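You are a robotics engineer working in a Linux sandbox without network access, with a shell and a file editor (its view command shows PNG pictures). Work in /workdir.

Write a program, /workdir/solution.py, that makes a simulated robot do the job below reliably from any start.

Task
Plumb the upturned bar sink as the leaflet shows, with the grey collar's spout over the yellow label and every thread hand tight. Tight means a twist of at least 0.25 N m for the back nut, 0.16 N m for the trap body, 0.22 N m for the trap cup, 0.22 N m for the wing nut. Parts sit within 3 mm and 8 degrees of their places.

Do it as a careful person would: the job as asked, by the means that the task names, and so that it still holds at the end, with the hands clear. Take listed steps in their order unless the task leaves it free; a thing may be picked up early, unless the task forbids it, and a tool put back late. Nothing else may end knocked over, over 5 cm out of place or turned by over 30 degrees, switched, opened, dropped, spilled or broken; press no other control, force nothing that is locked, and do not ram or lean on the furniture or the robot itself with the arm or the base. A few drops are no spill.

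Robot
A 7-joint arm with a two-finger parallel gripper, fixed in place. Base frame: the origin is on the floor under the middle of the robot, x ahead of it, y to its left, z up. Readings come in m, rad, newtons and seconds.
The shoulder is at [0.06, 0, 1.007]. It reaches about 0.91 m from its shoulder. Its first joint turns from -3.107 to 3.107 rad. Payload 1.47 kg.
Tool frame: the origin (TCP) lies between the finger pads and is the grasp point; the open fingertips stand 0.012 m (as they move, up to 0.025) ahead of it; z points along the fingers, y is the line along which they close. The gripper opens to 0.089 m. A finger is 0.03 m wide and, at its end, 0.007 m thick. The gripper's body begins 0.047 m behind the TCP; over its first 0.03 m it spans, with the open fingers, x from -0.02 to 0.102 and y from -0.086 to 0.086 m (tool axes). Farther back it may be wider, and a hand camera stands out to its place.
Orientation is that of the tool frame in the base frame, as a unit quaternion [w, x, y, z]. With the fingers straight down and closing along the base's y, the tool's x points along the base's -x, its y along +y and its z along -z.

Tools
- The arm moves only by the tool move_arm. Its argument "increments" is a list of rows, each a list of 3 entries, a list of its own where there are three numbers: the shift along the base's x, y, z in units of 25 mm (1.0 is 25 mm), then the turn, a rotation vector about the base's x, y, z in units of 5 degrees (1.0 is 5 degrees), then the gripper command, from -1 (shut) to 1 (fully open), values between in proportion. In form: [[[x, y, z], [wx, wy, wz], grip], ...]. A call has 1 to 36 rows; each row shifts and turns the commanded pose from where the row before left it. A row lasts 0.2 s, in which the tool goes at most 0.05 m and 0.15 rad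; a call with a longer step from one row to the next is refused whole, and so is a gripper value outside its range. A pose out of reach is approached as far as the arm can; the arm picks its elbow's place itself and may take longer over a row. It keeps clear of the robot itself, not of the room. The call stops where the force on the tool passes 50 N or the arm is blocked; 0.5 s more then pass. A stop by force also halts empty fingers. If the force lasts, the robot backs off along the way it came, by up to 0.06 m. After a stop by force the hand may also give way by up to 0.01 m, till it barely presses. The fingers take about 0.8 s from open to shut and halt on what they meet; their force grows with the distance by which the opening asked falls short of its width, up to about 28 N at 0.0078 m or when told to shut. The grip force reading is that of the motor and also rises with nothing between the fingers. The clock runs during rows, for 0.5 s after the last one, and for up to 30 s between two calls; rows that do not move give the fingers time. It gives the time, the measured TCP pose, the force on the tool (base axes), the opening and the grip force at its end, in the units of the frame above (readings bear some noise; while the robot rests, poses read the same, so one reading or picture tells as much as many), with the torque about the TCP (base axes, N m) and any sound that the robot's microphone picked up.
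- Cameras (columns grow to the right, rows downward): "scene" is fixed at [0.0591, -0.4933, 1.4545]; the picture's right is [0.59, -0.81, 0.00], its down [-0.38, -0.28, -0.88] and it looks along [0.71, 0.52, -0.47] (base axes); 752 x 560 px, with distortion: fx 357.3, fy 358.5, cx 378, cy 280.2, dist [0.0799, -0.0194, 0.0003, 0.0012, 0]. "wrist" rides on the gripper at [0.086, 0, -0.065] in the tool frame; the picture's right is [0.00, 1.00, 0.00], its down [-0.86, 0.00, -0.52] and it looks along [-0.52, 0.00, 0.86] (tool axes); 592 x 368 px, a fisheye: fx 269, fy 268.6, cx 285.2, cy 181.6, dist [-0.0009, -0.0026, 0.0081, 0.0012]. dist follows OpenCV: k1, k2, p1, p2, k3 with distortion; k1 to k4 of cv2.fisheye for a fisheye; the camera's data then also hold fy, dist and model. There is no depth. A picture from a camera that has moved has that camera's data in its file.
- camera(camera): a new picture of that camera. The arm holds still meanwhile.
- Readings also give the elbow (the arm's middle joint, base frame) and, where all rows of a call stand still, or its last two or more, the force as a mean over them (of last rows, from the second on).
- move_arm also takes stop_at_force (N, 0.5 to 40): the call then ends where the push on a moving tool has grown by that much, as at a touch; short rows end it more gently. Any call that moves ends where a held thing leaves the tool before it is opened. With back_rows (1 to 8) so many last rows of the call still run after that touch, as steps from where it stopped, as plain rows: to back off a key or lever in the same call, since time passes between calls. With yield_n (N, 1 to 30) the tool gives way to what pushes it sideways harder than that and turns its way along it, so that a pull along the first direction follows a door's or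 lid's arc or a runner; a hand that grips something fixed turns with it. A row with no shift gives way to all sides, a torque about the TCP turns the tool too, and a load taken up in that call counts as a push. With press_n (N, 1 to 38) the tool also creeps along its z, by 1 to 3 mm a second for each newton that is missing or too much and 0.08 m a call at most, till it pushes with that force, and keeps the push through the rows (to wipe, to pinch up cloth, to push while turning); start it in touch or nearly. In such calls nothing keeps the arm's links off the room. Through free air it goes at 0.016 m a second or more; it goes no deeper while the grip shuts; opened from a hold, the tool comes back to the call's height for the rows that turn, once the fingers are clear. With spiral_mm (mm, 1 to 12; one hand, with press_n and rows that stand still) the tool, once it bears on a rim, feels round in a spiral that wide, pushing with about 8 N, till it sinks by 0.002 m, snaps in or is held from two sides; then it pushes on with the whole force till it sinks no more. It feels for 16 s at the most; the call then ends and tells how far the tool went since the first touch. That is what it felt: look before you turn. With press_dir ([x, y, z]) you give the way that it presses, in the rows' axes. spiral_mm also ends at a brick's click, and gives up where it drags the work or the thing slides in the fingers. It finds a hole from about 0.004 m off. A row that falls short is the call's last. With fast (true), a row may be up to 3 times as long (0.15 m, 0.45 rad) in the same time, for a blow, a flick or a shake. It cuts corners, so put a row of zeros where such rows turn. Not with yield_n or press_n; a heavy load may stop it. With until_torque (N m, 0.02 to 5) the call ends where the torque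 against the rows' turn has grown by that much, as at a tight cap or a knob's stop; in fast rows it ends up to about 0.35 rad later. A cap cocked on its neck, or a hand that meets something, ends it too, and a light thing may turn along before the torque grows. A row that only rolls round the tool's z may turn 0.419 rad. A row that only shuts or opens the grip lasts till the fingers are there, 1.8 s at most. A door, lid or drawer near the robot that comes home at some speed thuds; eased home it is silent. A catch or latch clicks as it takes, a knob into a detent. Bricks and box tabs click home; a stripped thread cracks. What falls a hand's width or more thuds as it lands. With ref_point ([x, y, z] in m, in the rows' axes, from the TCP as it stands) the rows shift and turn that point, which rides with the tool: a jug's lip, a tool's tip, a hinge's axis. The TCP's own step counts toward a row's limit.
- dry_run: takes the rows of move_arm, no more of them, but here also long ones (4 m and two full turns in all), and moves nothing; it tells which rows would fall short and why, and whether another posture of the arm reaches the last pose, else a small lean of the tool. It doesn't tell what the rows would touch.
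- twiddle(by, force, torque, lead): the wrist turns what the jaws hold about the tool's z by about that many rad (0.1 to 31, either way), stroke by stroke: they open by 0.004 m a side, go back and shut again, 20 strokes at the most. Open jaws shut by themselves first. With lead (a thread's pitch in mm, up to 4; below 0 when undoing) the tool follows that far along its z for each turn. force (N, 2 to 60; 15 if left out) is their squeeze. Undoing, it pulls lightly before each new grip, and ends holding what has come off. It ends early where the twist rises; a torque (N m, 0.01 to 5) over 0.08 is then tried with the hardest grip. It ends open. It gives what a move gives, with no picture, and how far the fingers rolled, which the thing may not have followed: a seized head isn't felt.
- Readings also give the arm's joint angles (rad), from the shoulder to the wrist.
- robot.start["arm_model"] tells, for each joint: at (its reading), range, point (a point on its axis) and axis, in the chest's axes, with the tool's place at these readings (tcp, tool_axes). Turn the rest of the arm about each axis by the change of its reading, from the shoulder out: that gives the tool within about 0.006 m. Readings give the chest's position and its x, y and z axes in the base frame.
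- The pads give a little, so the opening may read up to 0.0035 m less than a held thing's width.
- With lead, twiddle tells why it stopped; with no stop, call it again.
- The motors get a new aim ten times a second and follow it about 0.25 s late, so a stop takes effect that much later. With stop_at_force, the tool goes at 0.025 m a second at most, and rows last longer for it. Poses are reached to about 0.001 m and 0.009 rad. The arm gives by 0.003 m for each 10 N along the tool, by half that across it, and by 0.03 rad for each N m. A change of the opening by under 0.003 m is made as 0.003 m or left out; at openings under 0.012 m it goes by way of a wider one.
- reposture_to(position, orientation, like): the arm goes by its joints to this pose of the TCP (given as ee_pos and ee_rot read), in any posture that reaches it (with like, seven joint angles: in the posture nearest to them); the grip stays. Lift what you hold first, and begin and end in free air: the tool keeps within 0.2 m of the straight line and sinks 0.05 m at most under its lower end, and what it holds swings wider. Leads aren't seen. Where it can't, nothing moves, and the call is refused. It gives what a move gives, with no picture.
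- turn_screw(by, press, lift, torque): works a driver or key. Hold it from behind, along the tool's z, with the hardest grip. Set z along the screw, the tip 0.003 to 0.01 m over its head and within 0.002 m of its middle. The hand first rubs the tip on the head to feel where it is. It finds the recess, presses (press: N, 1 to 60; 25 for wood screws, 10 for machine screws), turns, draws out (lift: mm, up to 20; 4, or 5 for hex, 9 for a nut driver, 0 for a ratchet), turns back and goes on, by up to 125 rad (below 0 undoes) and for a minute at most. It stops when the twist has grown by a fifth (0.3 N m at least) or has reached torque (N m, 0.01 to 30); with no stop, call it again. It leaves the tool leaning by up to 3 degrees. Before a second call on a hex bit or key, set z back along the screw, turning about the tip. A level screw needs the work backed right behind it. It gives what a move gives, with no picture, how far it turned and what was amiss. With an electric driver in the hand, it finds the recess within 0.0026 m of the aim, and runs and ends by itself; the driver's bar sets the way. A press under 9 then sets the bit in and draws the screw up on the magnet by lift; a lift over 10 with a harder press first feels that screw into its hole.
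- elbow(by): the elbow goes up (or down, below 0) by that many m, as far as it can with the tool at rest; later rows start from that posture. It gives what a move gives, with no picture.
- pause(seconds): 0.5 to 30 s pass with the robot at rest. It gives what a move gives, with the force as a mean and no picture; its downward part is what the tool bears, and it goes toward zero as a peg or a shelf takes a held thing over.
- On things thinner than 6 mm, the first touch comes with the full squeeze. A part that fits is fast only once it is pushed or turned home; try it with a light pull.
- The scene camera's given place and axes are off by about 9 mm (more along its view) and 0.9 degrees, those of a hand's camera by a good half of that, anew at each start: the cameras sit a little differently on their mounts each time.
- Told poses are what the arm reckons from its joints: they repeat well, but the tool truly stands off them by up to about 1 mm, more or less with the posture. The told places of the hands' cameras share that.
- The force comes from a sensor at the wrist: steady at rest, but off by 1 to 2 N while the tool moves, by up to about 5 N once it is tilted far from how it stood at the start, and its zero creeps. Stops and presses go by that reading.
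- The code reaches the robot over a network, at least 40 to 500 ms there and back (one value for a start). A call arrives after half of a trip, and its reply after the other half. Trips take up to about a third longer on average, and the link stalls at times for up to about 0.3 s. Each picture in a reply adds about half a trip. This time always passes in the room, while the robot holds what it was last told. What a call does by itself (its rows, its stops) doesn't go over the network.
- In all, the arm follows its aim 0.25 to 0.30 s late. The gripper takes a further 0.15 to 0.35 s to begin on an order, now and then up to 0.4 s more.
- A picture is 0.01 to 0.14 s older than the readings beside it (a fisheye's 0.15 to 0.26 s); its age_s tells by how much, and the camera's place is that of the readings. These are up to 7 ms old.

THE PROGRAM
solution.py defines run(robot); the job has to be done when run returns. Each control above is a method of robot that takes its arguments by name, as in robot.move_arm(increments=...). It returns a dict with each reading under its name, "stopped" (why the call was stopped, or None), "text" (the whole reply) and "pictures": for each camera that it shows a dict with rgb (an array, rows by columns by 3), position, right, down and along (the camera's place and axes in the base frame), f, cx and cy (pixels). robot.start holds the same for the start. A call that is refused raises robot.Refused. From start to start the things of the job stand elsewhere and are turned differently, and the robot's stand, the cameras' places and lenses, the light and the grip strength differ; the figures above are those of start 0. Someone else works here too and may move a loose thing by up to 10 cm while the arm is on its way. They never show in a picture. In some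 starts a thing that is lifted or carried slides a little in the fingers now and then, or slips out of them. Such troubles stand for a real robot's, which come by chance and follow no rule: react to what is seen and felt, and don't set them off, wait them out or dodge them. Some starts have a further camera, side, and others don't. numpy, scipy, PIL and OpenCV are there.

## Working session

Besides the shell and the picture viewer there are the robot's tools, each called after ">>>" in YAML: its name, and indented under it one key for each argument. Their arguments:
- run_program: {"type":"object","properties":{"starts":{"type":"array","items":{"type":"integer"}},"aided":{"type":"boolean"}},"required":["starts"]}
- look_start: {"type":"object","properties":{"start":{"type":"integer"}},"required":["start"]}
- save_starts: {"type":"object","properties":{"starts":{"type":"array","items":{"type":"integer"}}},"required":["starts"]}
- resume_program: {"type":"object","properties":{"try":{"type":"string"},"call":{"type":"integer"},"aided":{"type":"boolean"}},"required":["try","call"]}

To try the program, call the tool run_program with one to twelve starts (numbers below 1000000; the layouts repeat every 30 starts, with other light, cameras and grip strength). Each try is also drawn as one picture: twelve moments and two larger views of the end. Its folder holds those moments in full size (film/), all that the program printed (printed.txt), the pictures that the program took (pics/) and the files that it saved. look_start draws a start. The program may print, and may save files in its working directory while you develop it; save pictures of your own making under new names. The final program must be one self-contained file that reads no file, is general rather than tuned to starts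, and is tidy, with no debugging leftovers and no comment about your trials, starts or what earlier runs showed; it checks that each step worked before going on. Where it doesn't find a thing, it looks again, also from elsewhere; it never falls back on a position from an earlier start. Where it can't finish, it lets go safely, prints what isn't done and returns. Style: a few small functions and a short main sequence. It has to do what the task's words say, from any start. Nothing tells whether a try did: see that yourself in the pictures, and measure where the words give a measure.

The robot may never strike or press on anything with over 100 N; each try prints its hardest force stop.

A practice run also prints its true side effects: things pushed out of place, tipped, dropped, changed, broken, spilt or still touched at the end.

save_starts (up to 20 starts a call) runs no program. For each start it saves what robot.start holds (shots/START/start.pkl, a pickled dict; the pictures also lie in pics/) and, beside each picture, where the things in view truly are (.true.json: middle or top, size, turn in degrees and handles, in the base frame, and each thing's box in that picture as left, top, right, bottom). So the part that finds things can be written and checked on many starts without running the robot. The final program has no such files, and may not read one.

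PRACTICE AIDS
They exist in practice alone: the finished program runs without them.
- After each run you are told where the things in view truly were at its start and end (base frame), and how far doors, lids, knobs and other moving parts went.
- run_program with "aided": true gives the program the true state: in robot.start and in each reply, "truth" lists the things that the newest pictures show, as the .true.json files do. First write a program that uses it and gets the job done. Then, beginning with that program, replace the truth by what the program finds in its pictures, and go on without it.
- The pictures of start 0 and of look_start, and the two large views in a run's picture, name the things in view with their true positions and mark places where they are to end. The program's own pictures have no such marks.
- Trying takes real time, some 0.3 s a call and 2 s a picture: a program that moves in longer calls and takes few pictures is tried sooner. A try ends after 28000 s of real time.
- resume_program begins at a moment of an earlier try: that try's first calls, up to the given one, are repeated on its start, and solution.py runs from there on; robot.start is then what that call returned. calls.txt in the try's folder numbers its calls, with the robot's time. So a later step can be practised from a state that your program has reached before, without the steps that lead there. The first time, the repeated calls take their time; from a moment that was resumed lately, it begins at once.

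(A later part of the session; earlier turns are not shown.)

```bash
cd /workdir; for r in 019 020 021 022 023 024 025 026 027; do echo "=========== $r"; awk '/^def run/{f=1} f' runs/${r}_start1/solution.py | cut -c1-260; done
```

```text
=========== 019
def run(robot):
    a=A(robot,w=0.07)
    tail=np.array([0.4727,0.2729]); S=np.array([0.5,-0.249])
    a.go([*S,0.83],down(np.radians(60))); a.z(0.744+tip(0.056),step=0.01); a.grip(0.045); a.z(0.96,tag='up'); a.pic()
    fly(a,[*tail,0.96],down(np.radians(91))); a.z(0.93,step=0.02,hold=1); a.truth('overflow collar')
    a.z(0.849+tip(0.056)-0.003,step=0.003,stop_at_force=4,tag='down'); a.truth('overflow collar')
    if a.p[2]>0.89: return
    a.grip(0.066); a.z(0.95); a.truth('overflow collar','bar sink')
    g=[0.4005,0.4615]
    fly(a,[*g,0.95],down(1.555)); a.z(0.80,w=0.068); a.z(0.753+tip(0.04),step=0.01); a.grip(0.038); a.pic()
    a.z(0.95,step=0.03,tag='up'); a.truth('black gasket')
    fly(a,[*tail,0.95],down(0.0)); a.z(0.93,step=0.02,hold=1); a.truth('black gasket')
    a.z(0.896-0.003+tip(0.038),step=0.003,tag='down'); a.truth('black gasket')
    for w in (0.044,0.05,0.054,0.058,0.064):
        a.go([*tail,0.896-0.003+tip(w)],w=w,hold=2,tag='open'); a.truth('black gasket')
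    a.z(0.93,step=0.02); a.truth('black gasket')
=========== 020
def run(robot):
    a=A(robot,w=0.064)
    tail=np.array([0.4727,0.2729]); S=np.array([0.5,-0.249])
    a.go([*tail,0.925],w=0.051,hold=2)
    a.z(0.863+tip(0.051)-0.008,step=0.003,stop_at_force=30,hold=2,tag='push'); a.truth('black gasket','overflow collar')
    a.z(0.96)
    c=np.array([0.409,0.627]); y=azim(c); R=tilted(y,np.radians(20)); p=corner(c-0.006*R[:2,0],R,0.056)
    fly(a,p+[-0.02,-0.04,0.19],R); a.go(p+[0,0,0.04],w=0.07); a.go(p,step=0.005,stop_at_force=4,tag='at'); a.grip(0.045); a.go(p+[-0.02,-0.04,0.19],tag='up'); a.truth('back nut')
    R=tilted(azim(S)+1.57,np.radians(20)); p=corner(S-0.006*R[:2,0],R,0.056)
    fly(a,[*p[:2],0.96],R); a.go(p+[0,0,0.01]); a.go(p-[0,0,0.004],step=0.003,stop_at_force=3,tag='set'); print(a.s['joint angles']); a.grip(0.07); a.z(0.82)
    fly(a,[*S,0.82],down(azim(S))); a.truth('back nut')
    a.z(0.7425+tip(0.056),step=0.01); a.grip(0.045); a.z(0.96,tag='up'); a.pic()
    fly(a,[*tail,0.96],down(2.0)); a.z(0.93,step=0.02,hold=1); a.truth('back nut')
    a.z(0.89+tip(0.056),step=0.002,stop_at_force=4,tag='down'); a.truth('back nut')
    a.rows(O,O,3,0,'press',press_n=4); a.truth('back nut')
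    for i in range(4):
        a.rows(O,-Z*0.8,4,0,'turn',press_n=4)
    a.truth('back nut','bar sink')
=========== 021
def run(robot):
    a=A(robot,w=0.045)
    for i in range(3):
        a.s=robot.twiddle(by=31,force=15,torque=0.34,lead=2.5); a.sync(); a.show('twiddle'); print(a.s['text'][:900]); a.truth('back nut','bar sink','overflow collar','black gasket')
        if 'torque' in (a.s['stopped'] or '') or a.p[2]<0.894: break
=========== 022
def run(robot):
    a=A(robot,w=0.068)
    tail=np.array([0.4715,0.274]); S=np.array([0.5,-0.249])
    a.z(0.96)
    c=np.array([0.6928,0.1686]); R=down(np.radians(-3))
    fly(a,[*c,0.96],R); a.z(0.86,w=0.062,hold=1); a.pic()
    a.z(0.757+tip(0.046),step=0.005,stop_at_force=4,tag='at'); a.pic(); a.grip(0.035); a.pic(); a.z(0.96,tag='up'); a.truth('trap body')
    fly(a,[*S,0.96],down(azim(S)-1.05)); a.truth('trap body')
    R=tilted(azim(S)-1.05,np.pi/2)
    k=Kin(START1); q=k.ik(np.array([*S,0.9]),R,[-0.006,0.6,0,2.093,-1.584,1.567,2.83]); print(q)
    a.rep([*S,0.9],R,q.tolist()); a.show('flipped'); a.truth('trap body')
    a.z(0.83); print(a.s['joint angles']); a.z(0.81,step=0.003,stop_at_force=3,tag='set'); a.truth('trap body'); a.grip(0.062); a.z(0.95); a.truth('trap body')
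    fly(a,[*S,0.95],down(azim(S))); a.z(0.89,hold=1); a.truth('trap body')
=========== 023
def run(robot):
    a=A(robot,w=0.062)
    tail=np.array([0.4715,0.274]); S=np.array([0.5003,-0.261])
    S=fit(see(a),S,[(0.0228,0.814),(0.0167,0.814)],free=True)
    a.go([*S,0.86]); a.z(0.801+tip(0.046),step=0.005,stop_at_force=4,tag='at'); a.grip(0.035); a.z(1.02,tag='up')
    fly(a,[*tail,1.02],down(2.0)); a.z(1.005,hold=2); v=see(a); tail=fit(v,tail,[(0.021,0.896),(0.018,0.896)],free=True)
    fit(v,a.s['ee_pos'],[(0.0228,a.s['ee_pos'][2]-tip(0.046)+0.013),(0.0167,a.s['ee_pos'][2]-tip(0.046)+0.013)],free=True)
    a.go([*tail,0.99]); a.z(0.955,step=0.002,stop_at_force=4,tag='down'); a.truth('trap body')
    a.rows(O,O,3,0,'press',press_n=4); a.truth('trap body')
    for i in range(5):
        a.rows(O,-Z*0.6,3,0,'turn',press_n=4)
    a.truth('trap body','bar sink')
=========== 024
def run(robot):
    a=A(robot,w=0.035)
    strokes(a,0.056,0.035,0.27)
    a.grip(0.06); a.z(1.02,hold=2); a.truth('trap body','bar sink','overflow collar')
    v=see(a)
    for z in (0.954,0.956,0.958,0.96): fit(v,a.p,[(0.0226,z),(0.0168,z)],free=True)
=========== 025
def run(robot):
    a=A(robot,w=0.06)
    neck=np.array([0.4722,0.2715]); g=np.array([0.4775,0.5357]); top=0.956
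    fly(a,[0.46,0.5,1.0],down(1.555)); a.go([*g,0.84],w=0.068,hold=2); g=fit(see(a),g,[(0.029,0.76),(0.0235,0.76)],free=True)
    a.go([*g,0.80]); a.z(0.7525+tip(0.04),step=0.01); a.grip(0.038); a.pic()
    a.go([0.46,0.5,1.02],step=0.03,tag='up'); a.truth('red seal')
    fly(a,[*neck,1.02],down(0.6)); a.z(1.0,step=0.02,hold=2); a.truth('red seal')
    a.z(top-0.003+tip(0.038),step=0.003,tag='down'); a.truth('red seal')
    for w in (0.044,0.05,0.054,0.058,0.064):
        a.go([*neck,top-0.003+tip(w)],w=w,hold=2,tag='open'); a.truth('red seal')
    a.z(0.99,step=0.02); a.go([*neck,0.99],w=0.052,hold=2)
    a.z(0.94+tip(0.052)-0.004,step=0.003,stop_at_force=30,hold=2,tag='push'); a.z(1.02); a.truth('red seal')
    t=np.array([0.3285,0.0424])
    fly(a,[*t,1.02],down(azim(t))); a.z(0.89,hold=2); t=fit(see(a),t,[(0.016,0.815),(0.013,0.815)],free=True)
    a.go([*t,0.86],w=0.046); a.z(0.795+tip(0.032),step=0.01,stop_at_force=4); a.grip(0.022); a.z(1.07,tag='up'); a.truth('dip tube')
    R=down(0.6); fly(a,[*(neck-0.05*R[:2,0]),1.07],R); a.z(1.06,hold=2); neck=fit(see(a),neck,[(0.0226,top),(0.0168,top)],free=True)
    a.go([*neck,1.05]); a.z(1.04,hold=2); a.pic(); a.z(0.99,step=0.003,stop_at_force=3,tag='in'); a.truth('dip tube')
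=========== 026
def run(robot):
    a=A(robot,w=0.022)
    a.rows(O,O,3,0,'spiral',press_n=8,spiral_mm=3); a.truth('dip tube','bar sink')
    a.z(0.98,step=0.003,stop_at_force=6,tag='in'); a.truth('dip tube')
    a.z(0.98,step=0.003,stop_at_force=15,tag='in'); a.truth('dip tube','bar sink')
    a.grip(0.046); a.z(1.08); a.truth('dip tube')
    c=np.array([0.782,0.008]); y=azim(c); R=tilted(y,np.radians(15)); p=corner(c-0.004*R[:2,0],R,0.056,0.775)
    fly(a,p+[-0.04,0,0.26],R); a.go(p+[0,0,0.08],w=0.072,hold=2); c=fit(see(a),c,[(0.0275,0.797)],free=True); p=corner(c-0.004*R[:2,0],R,0.056,0.775)
    a.go(p,step=0.01,stop_at_force=4,tag='at'); a.grip(0.045); a.go(p+[-0.04,0,0.2]); a.truth('trap cup')
    S=np.array([0.5,-0.249]); R=tilted(azim(S)+1.0,np.radians(15)); p=corner(S-0.004*R[:2,0],R,0.056,0.775)
    fly(a,[*p[:2],1.0],R); a.go(p+[0,0,0.01]); a.go(p-[0,0,0.004],step=0.003,stop_at_force=3,tag='set'); a.grip(0.072); a.z(0.87)
    fly(a,[*S,0.87],down(azim(S))); S=fit(see(a),S,[(0.0275,0.797)],free=True)
    a.go([*S,0.85]); a.z(0.775+tip(0.056),step=0.01); a.grip(0.045); a.z(1.08); a.truth('trap cup')
=========== 027
def run(robot):
    a=A(robot,w=0.045)
    neck=np.array([0.4722,0.2718]); R=down(2.0)
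    fly(a,[*(neck-0.05*R[:2,0]),1.08],R); a.z(1.07,hold=2); fit(see(a),neck,[(0.0159,0.9815),(0.0128,0.9815)],free=True)
    a.go([*(neck+0.0037*R[:2,0]),1.06]); a.z(1.03,step=0.01); a.z(0.99,step=0.003,stop_at_force=3,tag='down'); a.truth('trap cup')
    a.rows(O,O,3,0,'spiral',press_n=8,spiral_mm=3); a.truth('trap cup','bar sink')
    a.rows(O,-Z*0.6,3,0,'turn',press_n=4); a.truth('trap cup')
    a.grip(0.068); a.go([*neck,a.p[2]])
    strokes(a,0.068,0.045,0.3,step=0.3)
    a.grip(0.07); a.z(1.1); a.truth('trap cup','trap body','bar sink','red seal','dip tube')
```

```bash
cd /workdir; for r in 007 012 013 014 015 016 017 018; do echo "=========== $r"; awk '/^def run/{f=1} f' runs/${r}_start1/solution.py | cut -c1-240; done; echo; cut -c1-220 runs/007_start1/printed.txt | head -70
```

```text
=========== 007
def run(robot):
    a=A(robot)
    a.rep([0.45,0.2,1.0],down(0),[0.4,-0.3,0,1.8,0,1.5,0.4])
    stud=np.array([0.4763,0.1277])
    a.via([0.476,0.4596,0.80],1.555,w=0.054); a.fine()
    a.z(0.754+tip(0.042),step=0.01); a.pic()
    a.grip(0.040); a.pic()
    a.z(0.80,step=0.01,tag='up'); a.truth('blue washer')
    a.via([*stud,0.805],-1.545); a.fine(); a.truth('blue washer')
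    a.z(0.743+tip(0.042),step=0.002,stop_at_force=4,tag='down'); a.truth('blue washer')
    a.grip(0.054); a.z(0.81,step=0.01); a.truth('blue washer','bar sink')
    a.via([0.6089,-0.0935,0.80],-1.0,w=0.056,z=0.88); a.fine()
    a.z(0.742+tip(0.044),step=0.01); a.grip(0.036); a.pic()
    a.z(0.80,step=0.01,tag='up'); a.truth('clamp disc')
    a.via([*stud,0.805],-1.545,z=0.85); a.fine(); a.truth('clamp disc')
    a.z(0.743+tip(0.042),step=0.002,stop_at_force=4,tag='down'); a.truth('clamp disc')
    a.grip(0.056); a.z(0.81,step=0.01); a.truth('blue washer','bar sink','clamp disc')
    a.via([0.479,-0.0475,0.80],np.radians(82-180),w=0.034,z=0.85); a.fine(); a.pic()
    a.z(0.743+tip(0.02),step=0.01); a.grip(0.0); a.pic()
    a.z(0.80,step=0.01,tag='up'); a.truth('wing nut')
    a.via([*stud,0.81],-1.545,z=0.83); a.fine(); a.truth('wing nut')
    a.z(0.77,step=0.002,stop_at_force=4,tag='down'); a.truth('wing nut')
=========== 012
def run(robot):
    a=A(robot)
    Z=np.array([0,0,1.]); O=np.zeros(3); tail=np.array([0.4727,0.2729])
    a.rep([0.45,0.3,1.0],down(0),[0.4,-0.3,0,1.8,0,1.5,0.4])
    a.via([0.402,0.5375,0.80],1.555,w=0.068)
    a.z(0.754+tip(0.058),step=0.01); a.pic()
    for w in (0.055,0.052,0.049,0.04,0.0):
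        a.grip(w); a.pic()
    a.grip(0.068); a.pic(); a.grip(0.054)
    a.z(0.80,step=0.01,tag='up'); a.truth('black gasket')
    a.via([*tail,0.925],0.8); a.truth('black gasket')
    a.z(0.841+tip(0.058),step=0.002,stop_at_force=3,tag='down'); a.truth('black gasket')
    a.grip(0.068); a.z(0.93,step=0.02); a.truth('black gasket','bar sink')
=========== 013
def run(robot):
    a=A(robot)
    Z=np.array([0,0,1.]); O=np.zeros(3); tail=np.array([0.4727,0.2729])
    a.rep([0.45,0.3,1.0],down(0),[0.4,-0.3,0,1.8,0,1.5,0.4])
    for src,off in (([0.402,0.5375],0),([0.4005,0.4615],0.002)):
        a.via([*src,0.80],1.555,w=0.068,z=0.93)
        a.z(0.753+tip(0.048),step=0.01)
        a.grip(0.048); a.pic()
        a.z(0.80,step=0.01,tag='up'); a.truth('black gasket')
        a.via([*(tail+[off,0]),0.925],0.8,z=0.93); a.truth('black gasket')
        a.z(0.896-0.003+tip(0.048),step=0.002,tag='down'); a.truth('black gasket')
        a.grip(0.062); a.truth('black gasket')
        a.z(0.93,step=0.02); a.go([*tail,0.93],w=0.048); a.truth('black gasket')
        a.z(0.843+tip(0.048),step=0.003,stop_at_force=3,tag='push'); a.truth('black gasket')
        a.z(0.93,step=0.02); a.truth('black gasket','bar sink')
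=========== 014
def run(robot):
    a=A(robot,w=0.048)
    tail=np.array([0.4727,0.2729])
    a.go([*tail,0.925],w=0.051,hold=2,tag='above')
    for f in (5,10,15,25):
        a.z(0.846+tip(0.051),step=0.003,stop_at_force=f,tag='push %d'%f); a.truth('black gasket')
    a.z(0.93,step=0.02); a.truth('black gasket','bar sink')
=========== 015
def run(robot):
    a=A(robot,w=0.048)
    tail=np.array([0.4727,0.2729])
    a.go([*tail,0.925],w=0.051,hold=2,tag='above')
    for f in (5,10,15,25):
        a.z(0.846+tip(0.051),step=0.003,stop_at_force=f,tag='push %d'%f); a.truth('black gasket')
    a.z(0.93,step=0.02); a.truth('black gasket','bar sink')
=========== 016
def run(robot):
    a=A(robot,w=0.051)
    tail=np.array([0.4727,0.2729])
    a.go([*tail,0.93],down(0.8),w=0.051)
    a.z(0.89,step=0.02)
    a.z(0.84+tip(0.051)-0.008,step=0.003,stop_at_force=30,hold=2,tag='push'); a.truth('black gasket')
    a.z(0.93,step=0.02); a.truth('black gasket','bar sink')
    # collar, tilted
    c=np.array([0.52,0.653]); y=np.arctan2(c[1],c[0]-0.06); R=tilted(y,np.radians(30))
    p=corner(c,R,0.056)
    a.go(p+[0,0,0.17]-R[:,0]*[0.1,0.1,0],R,w=0.075); a.go(p+[0,0,0.06],tag='above'); a.pic()
    a.go(p,step=0.01,tag='at'); a.pic()
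=========== 017
def run(robot):
    a=A(robot,w=0.051)
    tail=np.array([0.4727,0.2729])
    a.z(0.97,w=0.032)
    c=np.array([0.509,0.6616]); y=azim(c); R=tilted(y,np.radians(32))
    side=np.array([-np.sin(y),np.cos(y)])
    p=corner(c+side*0.023-np.array([np.cos(y),np.sin(y)])*0.002,R,0.012,0.746)
    fly(a,p+[0,0,0.17]-R[:,0]*[0.05,0.05,0],R); a.go(p+[0,0,0.05],tag='above',w=0.024); print(a.s['joint angles']); a.pic()
    a.go(p,step=0.005,tag='at',stop_at_force=4); a.pic()
    a.grip(0.0); a.truth('overflow collar')
    a.go(p+[0,0,0.1],step=0.02,tag='up'); a.truth('overflow collar')
    S=np.array([0.36,-0.15]); y2=azim(S); R2=tilted(y2,np.radians(32)); side=np.array([-np.sin(y2),np.cos(y2)])
    p2=corner(S+side*0.023-np.array([np.cos(y2),np.sin(y2)])*0.002,R2,0.012,0.746)
    fly(a,[0.42,0.48,1.05],R); fly(a,[*p2[:2],1.05],R2); a.truth('overflow collar')
    a.go(p2+[0,0,0.015]); print(a.s['joint angles']);a.go(p2-[0,0,0.004],step=0.003,stop_at_force=3,tag='set'); a.grip(0.024); a.z(0.86); a.truth('overflow collar','bar sink')
=========== 018
def run(robot):
    a=A(robot,w=0.032)
    tail=np.array([0.4727,0.2729])
    c=np.array([0.5305,0.6455]); y=azim(c); R=tilted(y,np.radians(32))
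    def wall(c):
        y=azim(c); R=tilted(y,np.radians(32)); side=np.array([-np.sin(y),np.cos(y)])
        return corner(c-side*0.024-np.array([np.cos(y),np.sin(y)])*0.004,R,0.012,0.746),R
    p,R=wall(c)
    a.go(p+[0,0,0.05],R,tag='above',w=0.02); a.pic()
    a.go(p,step=0.005,tag='at',stop_at_force=4); a.pic()
    a.grip(0.0); a.truth('overflow collar')
    a.go(p+[0,0,0.1],step=0.02,tag='up'); a.truth('overflow collar')
    S=np.array([0.5,-0.25]); p2,R2=wall(S)
    a.go([0.47,0.58,0.98]); fly(a,[*p2[:2],0.98],R2); a.truth('overflow collar')
    a.go(p2+[0,0,0.012]); print(a.s['joint angles']);a.go(p2-[0,0,0.004],step=0.003,stop_at_force=3,tag='set'); a.grip(0.02); a.z(0.84); a.truth('overflow collar','bar sink')
    y=azim(S); fly(a,[*S,0.84],down(y)); a.grip(0.07); a.pic()

  err [-1.2  0.  -0.7] [1. 4. 4.]
  err [1.2 0.4 1.4] [-6. -3. -4.]
  err [-0.6  0.   0.2] [1. 1. 4.]
grip t=15.3 p=[0.476, 0.4596, 0.7786] yaw=1.557 F=[0.2, -0.1, -0.2] T=[0.01, 0.02, 0.0] o=0.042 g=4.7 j7=-0.599  mean force: [0.04, -0.06, -0.2]
up t=17.0 p=[0.4753, 0.4598, 0.8005] yaw=1.557 F=[0.2, -0.1, -0.3] T=[0.01, 0.03, -0.01] o=0.042 g=4.0 j7=-0.602 
   TRUTH blue washer [0.475, 0.459, 0.78] -91.0 1 [0.042, 0.042, 0.004]
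  err [ 0.6 -0.3 -0.2] [-3. -0.  0.]
  err [-0.4 -0.2  0. ] [-4.  1.  0.]
  err [0.8 0.3 0.1] [3. 6. 0.]
   TRUTH blue washer [0.477, 0.128, 0.785] 91.0 0 [0.042, 0.042, 0.004]
down t=33.2 p=[0.4768, 0.1278, 0.7947] yaw=-1.545 F=[0.0, -0.3, -0.2] T=[0.02, 0.04, 0.0] o=0.042 g=4.5 j7=1.819 stopped in row 7: the force on the tool changed by as much as was asked; the commanded pose now lies
   TRUTH blue washer [0.477, 0.128, 0.774] 91.0 1 [0.042, 0.042, 0.004]
grip t=35.2 p=[0.4768, 0.1278, 0.7947] yaw=-1.545 F=[0.4, 0.0, -0.2] T=[0.0, 0.06, 0.01] o=0.0536 g=0.0 j7=1.819  mean force: [0.17, -0.03, -0.14]
   TRUTH bar sink [0.474, 0.238, 0.818] -89.0 0 [0.3, 0.23, 0.156]
   TRUTH blue washer [0.476, 0.128, 0.746] 91.0 0 [0.042, 0.042, 0.004]
  err [-0.8 -0.9 -0.9] [-2.  1. -1.]
  err [ 0.4 -0.2  0.4] [-2.  1. -1.]
  err [ 0.3 -0.2  0.4] [-2.  1. -1.]
grip t=50.1 p=[0.6097, -0.0942, 0.766] yaw=-0.999 F=[-0.4, 0.5, 2.1] T=[0.02, 0.0, 0.0] o=0.044 g=21.0 j7=0.723  mean force: [0.04, -0.01, 0.41]
up t=51.9 p=[0.6092, -0.0944, 0.8] yaw=-1.002 F=[0.5, 0.2, -0.5] T=[-0.03, 0.07, -0.01] o=0.044 g=20.9 j7=0.737 
   TRUTH clamp disc [0.609, -0.094, 0.778] -147.0 0 [0.044, 0.044, 0.009]
  err [-0.8  0.8  0.1] [ 1. -1. -5.]
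  err [0.1 0.1 0.3] [ 1. -1.  3.]
   TRUTH clamp disc [0.476, 0.128, 0.783] -178.0 0 [0.044, 0.044, 0.009]
down t=62.4 p=[0.4763, 0.1277, 0.7742] yaw=-1.548 F=[-0.2, 0.0, 0.5] T=[-0.01, 0.0, 0.01] o=0.044 g=20.7 j7=1.808 stopped in row 19: the force on the tool changed by as much as was asked; the commanded pose now lie
   TRUTH clamp disc [0.476, 0.128, 0.753] -178.0 0 [0.044, 0.044, 0.009]
grip t=64.5 p=[0.4764, 0.1277, 0.7742] yaw=-1.548 F=[0.1, 0.0, -0.2] T=[0.0, 0.01, 0.0] o=0.056 g=0.0 j7=1.808  mean force: [0.1, 0.0, 0.09]
   TRUTH bar sink [0.474, 0.238, 0.818] -89.0 0 [0.3, 0.23, 0.156]
   TRUTH blue washer [0.476, 0.128, 0.746] 91.0 0 [0.042, 0.042, 0.004]
   TRUTH clamp disc [0.476, 0.128, 0.752] -178.0 0 [0.044, 0.044, 0.009]
  err [ 0.  -0.5 -0.3] [-3.  0.  2.]
  err [0.3 0.3 0.1] [-3.  0.  2.]
  err [0.4 0.2 0. ] [3. 5. 2.]
grip t=77.7 p=[0.4791, -0.0472, 0.7683] yaw=-1.702 F=[-0.3, 0.5, -0.4] T=[-0.06, -0.03, 0.01] o=0.018 g=27.7 j7=1.497  mean force: [-0.12, 0.16, 0.08]
up t=79.5 p=[0.4793, -0.0473, 0.7999] yaw=-1.702 F=[0.3, -0.1, -0.5] T=[0.01, 0.05, 0.0] o=0.018 g=27.7 j7=1.538 
   TRUTH wing nut [0.479, -0.048, 0.782] 82.0 0 [0.04, 0.018, 0.02]
  err [-0.1  0.3  0.2] [-1. -4. -8.]
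  err [-0.6 -0.5  0.2] [6. 0. 3.]
  err [ 0.1  0.3 -0.9] [-3. -6.  0.]
   TRUTH wing nut [0.476, 0.127, 0.791] 91.0 1 [0.04, 0.018, 0.02]
down t=89.5 p=[0.4762, 0.1277, 0.8012] yaw=-1.547 F=[-0.4, 0.2, 0.5] T=[-0.03, 0.02, 0.0] o=0.018 g=27.9 j7=1.826 stopped in row 7: the force on the tool changed by as much as was asked; the commanded pose now lies
   TRUTH wing nut [0.476, 0.127, 0.783] 91.0 1 [0.04, 0.018, 0.02]
```

```bash
cd /workdir; for r in 020 021 023 024 026 027; do echo "=========== $r"; cut -c1-330 runs/${r}_start1/printed.txt | grep -v '^fly' | head -40; done
```

```text
=========== 020
push t=136.7 p=[0.4744, 0.2742, 0.8899] yaw=-0.004 F=[-4.9, -2.9, 20.4] T=[-0.43, 0.17, -0.02] o=0.0532 g=5.7 j7=0.593  mean force: [-5.02, -2.91, 20.29]
   TRUTH black gasket [0.474, 0.273, 0.842] -134.0 0 [0.058, 0.058, 0.005]
   TRUTH overflow collar [0.472, 0.286, 0.854] -89.0 0 [0.084, 0.056, 0.018]
   TRUTH black gasket [0.474, 0.273, 0.865] -179.0 0 [0.058, 0.058, 0.005]
at t=145.0 p=[0.4093, 0.6282, 0.7682] yaw=1.065 F=[0.5, 0.6, 0.2] T=[-0.09, 0.07, 0.01] o=0.07 g=0.1 j7=0.024 
grip t=146.7 p=[0.4093, 0.6283, 0.7685] yaw=1.065 F=[0.7, 0.9, 0.7] T=[-0.14, 0.1, 0.01] o=0.0552 g=26.0 j7=0.024  mean force: [0.44, 0.75, 0.37]
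up t=148.6 p=[0.3892, 0.5882, 0.958] yaw=1.065 F=[0.3, 0.7, 0.0] T=[-0.11, 0.05, 0.0] o=0.0552 g=25.7 j7=0.017 
   TRUTH back nut [0.389, 0.587, 0.936] -99.0 0 [0.056, 0.056, 0.012]
set t=155.6 p=[0.5009, -0.2479, 0.7686] yaw=1.055 F=[0.1, 0.3, 0.5] T=[-0.07, 0.03, -0.01] o=0.0552 g=25.9 j7=-2.094 stopped in row 5: the force on the tool changed by as much as was asked; the commanded pose now lies
[-0.623, 0.468, 0.0, 2.046, 0.531, 0.742, -2.094]
grip t=157.3 p=[0.501, -0.2478, 0.7686] yaw=1.055 F=[0.5, 0.7, 0.3] T=[-0.11, 0.07, 0.0] o=0.07 g=0.0 j7=-2.094  mean force: [0.25, 0.6, 0.28]
   TRUTH back nut [0.5, -0.249, 0.746] -100.0 0 [0.056, 0.056, 0.012]
grip t=165.9 p=[0.4997, -0.2485, 0.7646] yaw=-0.511 F=[0.0, 0.1, 0.0] T=[-0.02, 0.01, -0.01] o=0.0552 g=24.9 j7=-0.014  mean force: [0.03, 0.18, 0.03]
up t=167.6 p=[0.4997, -0.2484, 0.9594] yaw=-0.511 F=[0.3, 0.6, -0.8] T=[-0.09, 0.05, -0.01] o=0.0552 g=25.4 j7=-0.007 
   TRUTH back nut [0.473, 0.273, 0.912] 44.0 0 [0.056, 0.056, 0.012]
down t=175.6 p=[0.4732, 0.2725, 0.9118] yaw=1.997 F=[0.0, 0.0, -0.1] T=[0.01, -0.03, 0.0] o=0.0552 g=25.1 j7=-1.405 
   TRUTH back nut [0.473, 0.273, 0.893] 44.0 0 [0.056, 0.056, 0.012]
press t=177.2 p=[0.473, 0.2725, 0.906] yaw=1.997 F=[0.1, 0.1, 0.0] T=[0.0, 0.0, 0.0] o=0.0552 g=24.9 j7=-1.405  mean force: [0.06, 0.17, -0.02]
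   TRUTH back nut [0.473, 0.273, 0.888] 44.0 0 [0.056, 0.056, 0.012]
turn t=179.1 p=[0.4728, 0.2721, 0.8996] yaw=1.201 F=[1.1, 0.6, -1.9] T=[0.02, -0.01, 0.02] o=0.0548 g=25.1 j7=-0.618 
turn t=180.7 p=[0.4725, 0.2724, 0.8993] yaw=0.399 F=[-2.4, -1.7, 4.8] T=[-0.03, 0.11, 0.04] o=0.0548 g=25.4 j7=0.173 
turn t=182.3 p=[0.4725, 0.2729, 0.8989] yaw=-0.397 F=[-2.3, 0.5, 2.7] T=[-0.06, 0.03, 0.03] o=0.0548 g=24.6 j7=0.962 
turn t=183.8 p=[0.4729, 0.2733, 0.8986] yaw=-1.204 F=[-3.3, 0.1, 4.7] T=[-0.08, 0.06, 0.04] o=0.0548 g=24.7 j7=1.763 
   TRUTH bar sink [0.474, 0.238, 0.818] -89.0 0 [0.3, 0.23, 0.156]
   TRUTH back nut [0.473, 0.273, 0.88] -140.0 0 [0.056, 0.056, 0.012]
=========== 021
twiddle t=254.4 p=[0.4727, 0.2724, 0.8936] yaw=-0.969 F=[0.2, 0.5, -0.2] T=[-0.07, 0.01, 0.0] o=0.0684 g=0.1 j7=1.559 the twist at the wrist rose to the torque asked for mean force: [-0.06, 0.35, -0.3] fingers rolled: 15.673 strokes: 7 stopped: the twist at the wrist rose to the torque asked for
time: 254.4
ee_pos: [0.4727, 0.2724, 0.8936]
ee_rot: [0.005, 0.885, -0.466, -0.007]
wrist_force: [0.2, 0.5, -0.2]
mean force: [-0.06, 0.35, -0.3]
torque: [-0.07, 0.01, 0.0]
opening: 0.0684
grip_force: 0.1
joint angles: [0.49, 0.175, 0.094, 2.044, -0.012, 0.939, 1.559]
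elbow: [0.1478, 0.0528, 1.286]
chest position: [-0.0001, -0.0002, 1.007]
chest axes: [[1.0, 0.0, 0.0], [0.0, 1.0, 0.0], [0.0, 0.0, 1.0]]
fingers rolled: 15.673
strokes: 7
stopped: the twist at the wrist rose to the torque asked for
   TRUTH bar sink [0.471, 0.239, 0.818] -92.0 0 [0.3, 0.23, 0.156]
   TRUTH black gasket [0.472, 0.274, 0.842] -137.0 0 [0.058, 0.058, 0.005]
   TRUTH overflow collar [0.471, 0.287, 0.854] -91.0 0 [0.084, 0.056, 0.018]
   TRUTH black gasket [0.473, 0.274, 0.865] 178.0 0 [0.058, 0.058, 0.005]
   TRUTH back nut [0.472, 0.274, 0.874] -13.0 0 [0.056, 0.056, 0.012]
=========== 023
   fit [ 0.5011 -0.2613] D [np.float64(45.0), np.float64(33.6)] q 0.96
at t=292.5 p=[0.5012, -0.261, 0.8241] yaw=-0.516 F=[0.0, 0.4, -0.1] T=[-0.07, 0.0, 0.01] o=0.062 g=0.1 j7=-0.016 
grip t=294.5 p=[0.5011, -0.261, 0.8242] yaw=-0.516 F=[-0.2, 0.1, 0.0] T=[-0.06, -0.04, 0.01] o=0.044 g=23.4 j7=-0.016  mean force: [-0.01, 0.22, 0.03]
up t=296.2 p=[0.5011, -0.2608, 1.0188] yaw=-0.516 F=[0.2, 0.4, -1.3] T=[-0.07, 0.01, 0.01] o=0.044 g=23.6 j7=-0.017 
   fit [0.4723 0.2717] D [np.float64(44.1), np.float64(34.7)] q 0.22
   fit [0.4713 0.2734] D [np.float64(45.4), np.float64(33.7)] q 0.74
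down t=304.1 p=[0.4718, 0.2726, 0.9738] yaw=2.001 F=[0.2, 1.0, -1.7] T=[-0.1, -0.01, 0.04] o=0.0436 g=22.5 j7=-1.405 stopped in row 10: the force on the tool changed by as much as was asked; the commanded pose now lie
   TRUTH trap body [0.486, 0.267, 0.926] -111.0 0 [0.057, 0.089, 0.074]
press t=305.7 p=[0.4719, 0.2726, 0.9738] yaw=2.001 F=[-3.6, 0.4, 5.8] T=[-0.18, 0.16, 0.01] o=0.0436 g=23.0 j7=-1.405  mean force: [-2.93, 0.58, 3.74]
   TRUTH trap body [0.487, 0.267, 0.926] -111.0 0 [0.057, 0.089, 0.074]
turn t=307.3 p=[0.4719, 0.2726, 0.9736] yaw=1.402 F=[-2.6, 0.3, 2.2] T=[-0.07, 0.03, 0.04] o=0.0436 g=22.7 j7=-0.81 
turn t=308.7 p=[0.4718, 0.2725, 0.9733] yaw=0.803 F=[-2.7, 1.0, 2.3] T=[-0.08, 0.06, 0.04] o=0.0436 g=22.8 j7=-0.215 
turn t=310.1 p=[0.4718, 0.2728, 0.9731] yaw=0.202 F=[-3.1, 0.4, 3.9] T=[-0.13, 0.1, 0.04] o=0.0436 g=23.0 j7=0.386 
turn t=311.4 p=[0.4718, 0.2728, 0.9729] yaw=-0.394 F=[-3.5, 0.5, 4.0] T=[-0.07, 0.08, 0.04] o=0.0436 g=22.7 j7=0.979 
turn t=312.8 p=[0.4718, 0.2729, 0.9727] yaw=-0.999 F=[-2.7, 0.6, 2.6] T=[-0.08, 0.07, 0.04] o=0.0436 g=22.4 j7=1.587 
   TRUTH bar sink [0.471, 0.238, 0.818] -92.0 0 [0.3, 0.23, 0.156]
   TRUTH trap body [0.457, 0.276, 0.925] 77.0 0 [0.057, 0.089, 0.074]
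=========== 024
0.01 0.4:0.04 0.8:0.04 1.2:0.04 1.6:0.04 2.0:0.03 2.4:0.04 2.8:0.03 3.2:0.04 3.6:0.04 4.0:0.05 4.4:0.04 4.8:0.04 5.2:0.03
stroke t=332.6 p=[0.4722, 0.2731, 0.9688] yaw=-1.915 F=[-1.2, 2.3, 2.4] T=[0.0, 0.01, 0.03] o=0.0444 g=24.1 j7=2.503 
0.0 5.6:0.04 6.0:0.04 6.4:0.04 6.8:0.04 7.2:0.03 7.6:0.04 8.0:0.04 8.4:0.04 8.8:0.05 9.2:0.04 9.6:0.03 10.0:0.04 10.4:0.04
stroke t=351.9 p=[0.4721, 0.2724, 0.9664] yaw=-1.922 F=[-1.7, 2.8, 2.2] T=[-0.06, 0.01, 0.04] o=0.044 g=24.4 j7=2.512 
0.01 10.8:0.04 11.2:0.04 11.6:0.04 12.0:0.05 12.4:0.04 12.8:0.04 13.2:0.05 13.6:0.04 14.0:0.05 14.4:0.03 14.8:0.05 15.2:0.04 15.6:0.18 15.7:0.23
stroke t=373.6 p=[0.4725, 0.2725, 0.9646] yaw=-2.010 F=[-1.1, 0.8, 3.8] T=[-0.13, 0.05, 0.23] o=0.0436 g=27.1 j7=2.599 
0.01 16.1:0.6
stroke t=382.4 p=[0.4725, 0.2718, 0.9642] yaw=2.907 F=[-0.4, 0.0, 2.8] T=[-0.08, -0.01, 0.6] o=0.0444 g=24.9 j7=-2.297 
grip t=384.6 p=[0.4725, 0.2719, 0.9643] yaw=2.907 F=[-0.1, 0.6, -0.2] T=[-0.09, -0.02, 0.01] o=0.0604 g=0.1 j7=-2.297  mean force: [0.06, 0.4, -0.24]
   TRUTH bar sink [0.471, 0.237, 0.818] -92.0 0 [0.3, 0.23, 0.156]
   TRUTH overflow collar [0.472, 0.286, 0.854] -91.0 0 [0.084, 0.056, 0.018]
   TRUTH trap body [0.487, 0.266, 0.919] -112.0 0 [0.057, 0.089, 0.074]
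   fit [0.4737 0.2711] D [np.float64(46.3), np.float64(34.4)] q 0.92
   fit [0.4722 0.2715] D [np.float64(45.5), np.float64(33.8)] q 0.92
   fit [0.4707 0.2719] D [np.float64(44.7), np.float64(33.3)] q 0.93
   fit [0.4692 0.2723] D [np.float64(44.0), np.float64(32.7)] q 0.94
=========== 026
spiral t=451.8 p=[0.4724, 0.2717, 0.9869] yaw=0.601 F=[0.3, 0.4, 0.2] T=[-0.05, 0.02, 0.01] o=0.0316 g=24.5 j7=-0.016 stopped in row 3: it sank and bears again, or is held from two sides; the commanded pose is now the  mean force: [-0.74, -0.37, 2.71] the tool went since the first touch: [0.0004, -0.0008, -0.0492]
   TRUTH bar sink [0.471, 0.237, 0.818] -92.0 0 [0.3, 0.23, 0.156]
   TRUTH dip tube [0.473, 0.272, 0.944] -4.0 1 [0.032, 0.032, 0.075]
in t=453.5 p=[0.4725, 0.2718, 0.9869] yaw=0.601 F=[0.2, 0.3, 0.1] T=[-0.07, 0.06, 0.01] o=0.0316 g=25.3 j7=-0.016 stopped in row 3: the force on the tool changed by as much as was asked; the commanded pose now lies
   TRUTH dip tube [0.473, 0.272, 0.944] -4.0 1 [0.032, 0.032, 0.075]
in t=455.1 p=[0.4725, 0.2718, 0.9868] yaw=0.601 F=[-4.2, -2.4, 10.6] T=[-0.17, 0.14, 0.0] o=0.0316 g=25.2 j7=-0.016 
   TRUTH bar sink [0.471, 0.237, 0.818] -92.0 0 [0.3, 0.23, 0.156]
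   TRUTH dip tube [0.473, 0.272, 0.944] -4.0 1 [0.032, 0.032, 0.075]
grip t=457.6 p=[0.4724, 0.2718, 0.9869] yaw=0.601 F=[0.2, 0.4, -0.5] T=[-0.06, 0.01, 0.01] o=0.0456 g=0.1 j7=-0.016  mean force: [0.11, 0.4, -0.33]
   TRUTH dip tube [0.472, 0.272, 0.944] -4.0 0 [0.032, 0.032, 0.075]
   fit [0.7837 0.0087] D [np.float64(54.9)] q 0.97
at t=467.3 p=[0.7884, 0.0093, 0.7996] yaw=0.010 F=[0.6, 1.0, 0.6] T=[-0.13, 0.1, -0.03] o=0.0716 g=0.2 j7=0.0 
grip t=469.3 p=[0.7884, 0.0091, 0.7999] yaw=0.010 F=[0.7, 1.2, 0.1] T=[-0.17, 0.1, -0.05] o=0.058 g=27.2 j7=0.0  mean force: [0.46, 1.11, 0.14]
   TRUTH trap cup [0.743, 0.009, 0.969] 150.0 0 [0.058, 0.058, 0.057]
set t=477.9 p=[0.5048, -0.2469, 0.8] yaw=0.483 F=[0.4, 1.0, 0.3] T=[-0.15, 0.09, -0.02] o=0.058 g=28.1 j7=-1.414 stopped in row 5: the force on the tool changed by as much as was asked; the commanded pose now lies
grip t=479.9 p=[0.5049, -0.2469, 0.8001] yaw=0.483 F=[0.3, 1.2, -0.2] T=[-0.16, 0.04, -0.04] o=0.072 g=0.1 j7=-1.414  mean force: [0.42, 1.2, -0.13]
   fit [ 0.5023 -0.2504] D [np.float64(54.5)] q 0.94
grip t=488.8 p=[0.5024, -0.2506, 0.7972] yaw=-0.516 F=[0.1, 0.6, 0.1] T=[-0.07, -0.01, 0.0] o=0.0576 g=28.1 j7=-0.021  mean force: [0.13, 0.54, -0.09]
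   TRUTH trap cup [0.499, -0.249, 1.052] 177.0 0 [0.058, 0.058, 0.057]
=========== 027
   fit [0.4717 0.2716] D [np.float64(25.5), np.float64(25.5)] q 1.0
down t=500.9 p=[0.4708, 0.2749, 1.0107] yaw=1.997 F=[0.7, 0.3, 0.1] T=[-0.05, 0.06, -0.01] o=0.0576 g=28.2 j7=-1.398 stopped in row 8: the force on the tool changed by as much as was asked; the commanded pose now lies
   TRUTH trap cup [0.472, 0.272, 0.982] -40.0 0 [0.058, 0.058, 0.057]
spiral t=518.5 p=[0.4683, 0.2757, 1.0099] yaw=1.965 F=[0.5, -8.6, 8.3] T=[-0.24, -0.09, 0.02] o=0.0576 g=28.0 j7=-1.356  mean force: [1.33, 0.06, 7.19] the tool went since the first touch: [-0.0025, 0.0009, -0.0009]
   TRUTH bar sink [0.469, 0.238, 0.818] -91.0 0 [0.3, 0.23, 0.156]
   TRUTH trap cup [0.47, 0.273, 0.982] -42.0 0 [0.058, 0.058, 0.057]
turn t=520.2 p=[0.4698, 0.2765, 1.0097] yaw=1.387 F=[4.4, -5.9, 3.2] T=[-0.13, -0.21, 0.05] o=0.0576 g=27.3 j7=-0.777 
   TRUTH trap cup [0.469, 0.273, 0.982] -76.0 0 [0.058, 0.058, 0.057]
grip t=522.6 p=[0.4699, 0.2763, 1.0097] yaw=1.387 F=[0.0, 0.4, -0.4] T=[-0.05, -0.02, 0.0] o=0.0676 g=0.0 j7=-0.778  mean force: [0.15, 0.32, -0.31]
0.01 0.3:0.03 0.6:0.03 0.9:0.02 1.2:0.03 1.5:0.04 1.8:0.04 2.1:0.04 2.4:0.04 2.7:0.04 3.0:0.04 3.3:0.03 3.6:0.03 3.9:0.02 4.2:0.02 4.5:0.03 4.8:0.03 5.1:0.03 5.4:0.03
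stroke t=545.9 p=[0.4691, 0.2729, 1.0049] yaw=-2.090 F=[0.2, -4.4, 0.4] T=[-0.26, -0.1, 0.03] o=0.0576 g=27.1 j7=2.693 
-0.01 5.7:0.03 6.0:0.02 6.3:0.04 6.6:0.03 6.9:0.03 7.2:0.04 7.5:0.04 7.8:0.03 8.1:0.04 8.4:0.03 8.7:0.04 9.0:0.03 9.3:0.03 9.6:0.03 9.9:0.03 10.2:0.04 10.5:0.03 10.8:0.03
stroke t=571.0 p=[0.4692, 0.2731, 1.003] yaw=-2.108 F=[-0.1, -5.0, 0.2] T=[-0.04, -0.01, 0.03] o=0.058 g=27.6 j7=2.71 
-0.01 11.1:0.03 11.4:0.03 11.7:0.04 12.0:0.04 12.3:0.04 12.6:0.03 12.9:0.03 13.2:0.04 13.5:0.03 13.8:0.04 14.1:0.02 14.4:0.04 14.7:0.03 15.0:0.03 15.3:0.03 15.6:0.02 15.9:0.04 16.2:0.04
stroke t=595.6 p=[0.4689, 0.2731, 1.0011] yaw=-2.097 F=[-0.7, -5.0, 0.3] T=[0.02, -0.02, 0.04] o=0.0576 g=27.6 j7=2.698 
0.01 16.5:0.04 16.8:0.03 17.1:0.03 17.4:0.02 17.7:0.03 18.0:0.03 18.3:0.29 18.4:0.43
stroke t=611.1 p=[0.4699, 0.2749, 1.001] yaw=1.165 F=[2.6, -1.3, -0.6] T=[-0.07, -0.01, 0.43] o=0.0576 g=27.5 j7=-0.559 
grip t=612.9 p=[0.468, 0.2761, 1.0007] yaw=1.155 F=[0.1, 0.0, -0.4] T=[0.0, 0.0, 0.0] o=0.0704 g=0.1 j7=-0.546  mean force: [0.93, -0.04, -0.6]
   TRUTH bar sink [0.468, 0.239, 0.818] -91.0 0 [0.3, 0.23, 0.156]
   TRUTH dip tube [0.47, 0.274, 0.944] -4.0 0 [0.032, 0.032, 0.075]
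   TRUTH red seal [0.469, 0.273, 0.942] -149.0 0 [0.058, 0.058, 0.004]
   TRUTH trap body [0.484, 0.268, 0.919] -112.0 0 [0.057, 0.089, 0.074]
   TRUTH trap cup [0.469, 0.274, 0.973] -43.0 0 [0.058, 0.058, 0.057]
```

```bash
cd /workdir; cat dev/sheet.py; python3 dev/sheet.py 'runs/005_start1/pics/*wrist.png' 1 7 3 1 ; ls runs/005_start1/pics | head -40
```

```text
import sys,glob
from PIL import Image, ImageDraw
def sheet(fs,out,cols=3,scale=1,crop=None):
    ims=[]
    for f in fs:
        m=Image.open(f).convert('RGB')
        if crop: m=m.crop(crop)
        m=m.resize((int(m.width*scale),int(m.height*scale)),Image.BICUBIC)
        ImageDraw.Draw(m).text((3,3),f.split('/')[-1] if 'pics' in f else f[-40:],fill=(255,255,0)); ims.append(m)
    w=max(m.width for m in ims);h=max(m.height for m in ims)
    W=Image.new('RGB',(w*cols,h*((len(ims)+cols-1)//cols)))
    for i,m in enumerate(ims): W.paste(m,(w*(i%cols),h*(i//cols)))
    W.save(out)
if __name__=='__main__':
    fs=sorted(glob.glob(sys.argv[1]))
    a,b=int(sys.argv[2]),int(sys.argv[3])
    sheet(fs[a:b],'/tmp/a.png',int(sys.argv[4]) if len(sys.argv)>4 else 3,float(sys.argv[5]) if len(sys.argv)>5 else 1,eval(sys.argv[6]) if len(sys.argv)>6 else None)
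000_scene.json
000_scene.png
000_wrist.json
000_wrist.png
004_wrist.json
004_wrist.png
006_wrist.json
006_wrist.png
009_wrist.json
009_wrist.png
011_wrist.json
011_wrist.png
013_wrist.json
013_wrist.png
016_wrist.json
016_wrist.png
018_wrist.json
018_wrist.png
020_wrist.json
020_wrist.png
023_wrist.json
023_wrist.png
025_wrist.json
025_wrist.png
027_wrist.json
027_wrist.png
029_wrist.json
029_wrist.png
032_wrist.json
032_wrist.png
034_wrist.json
034_wrist.png
```

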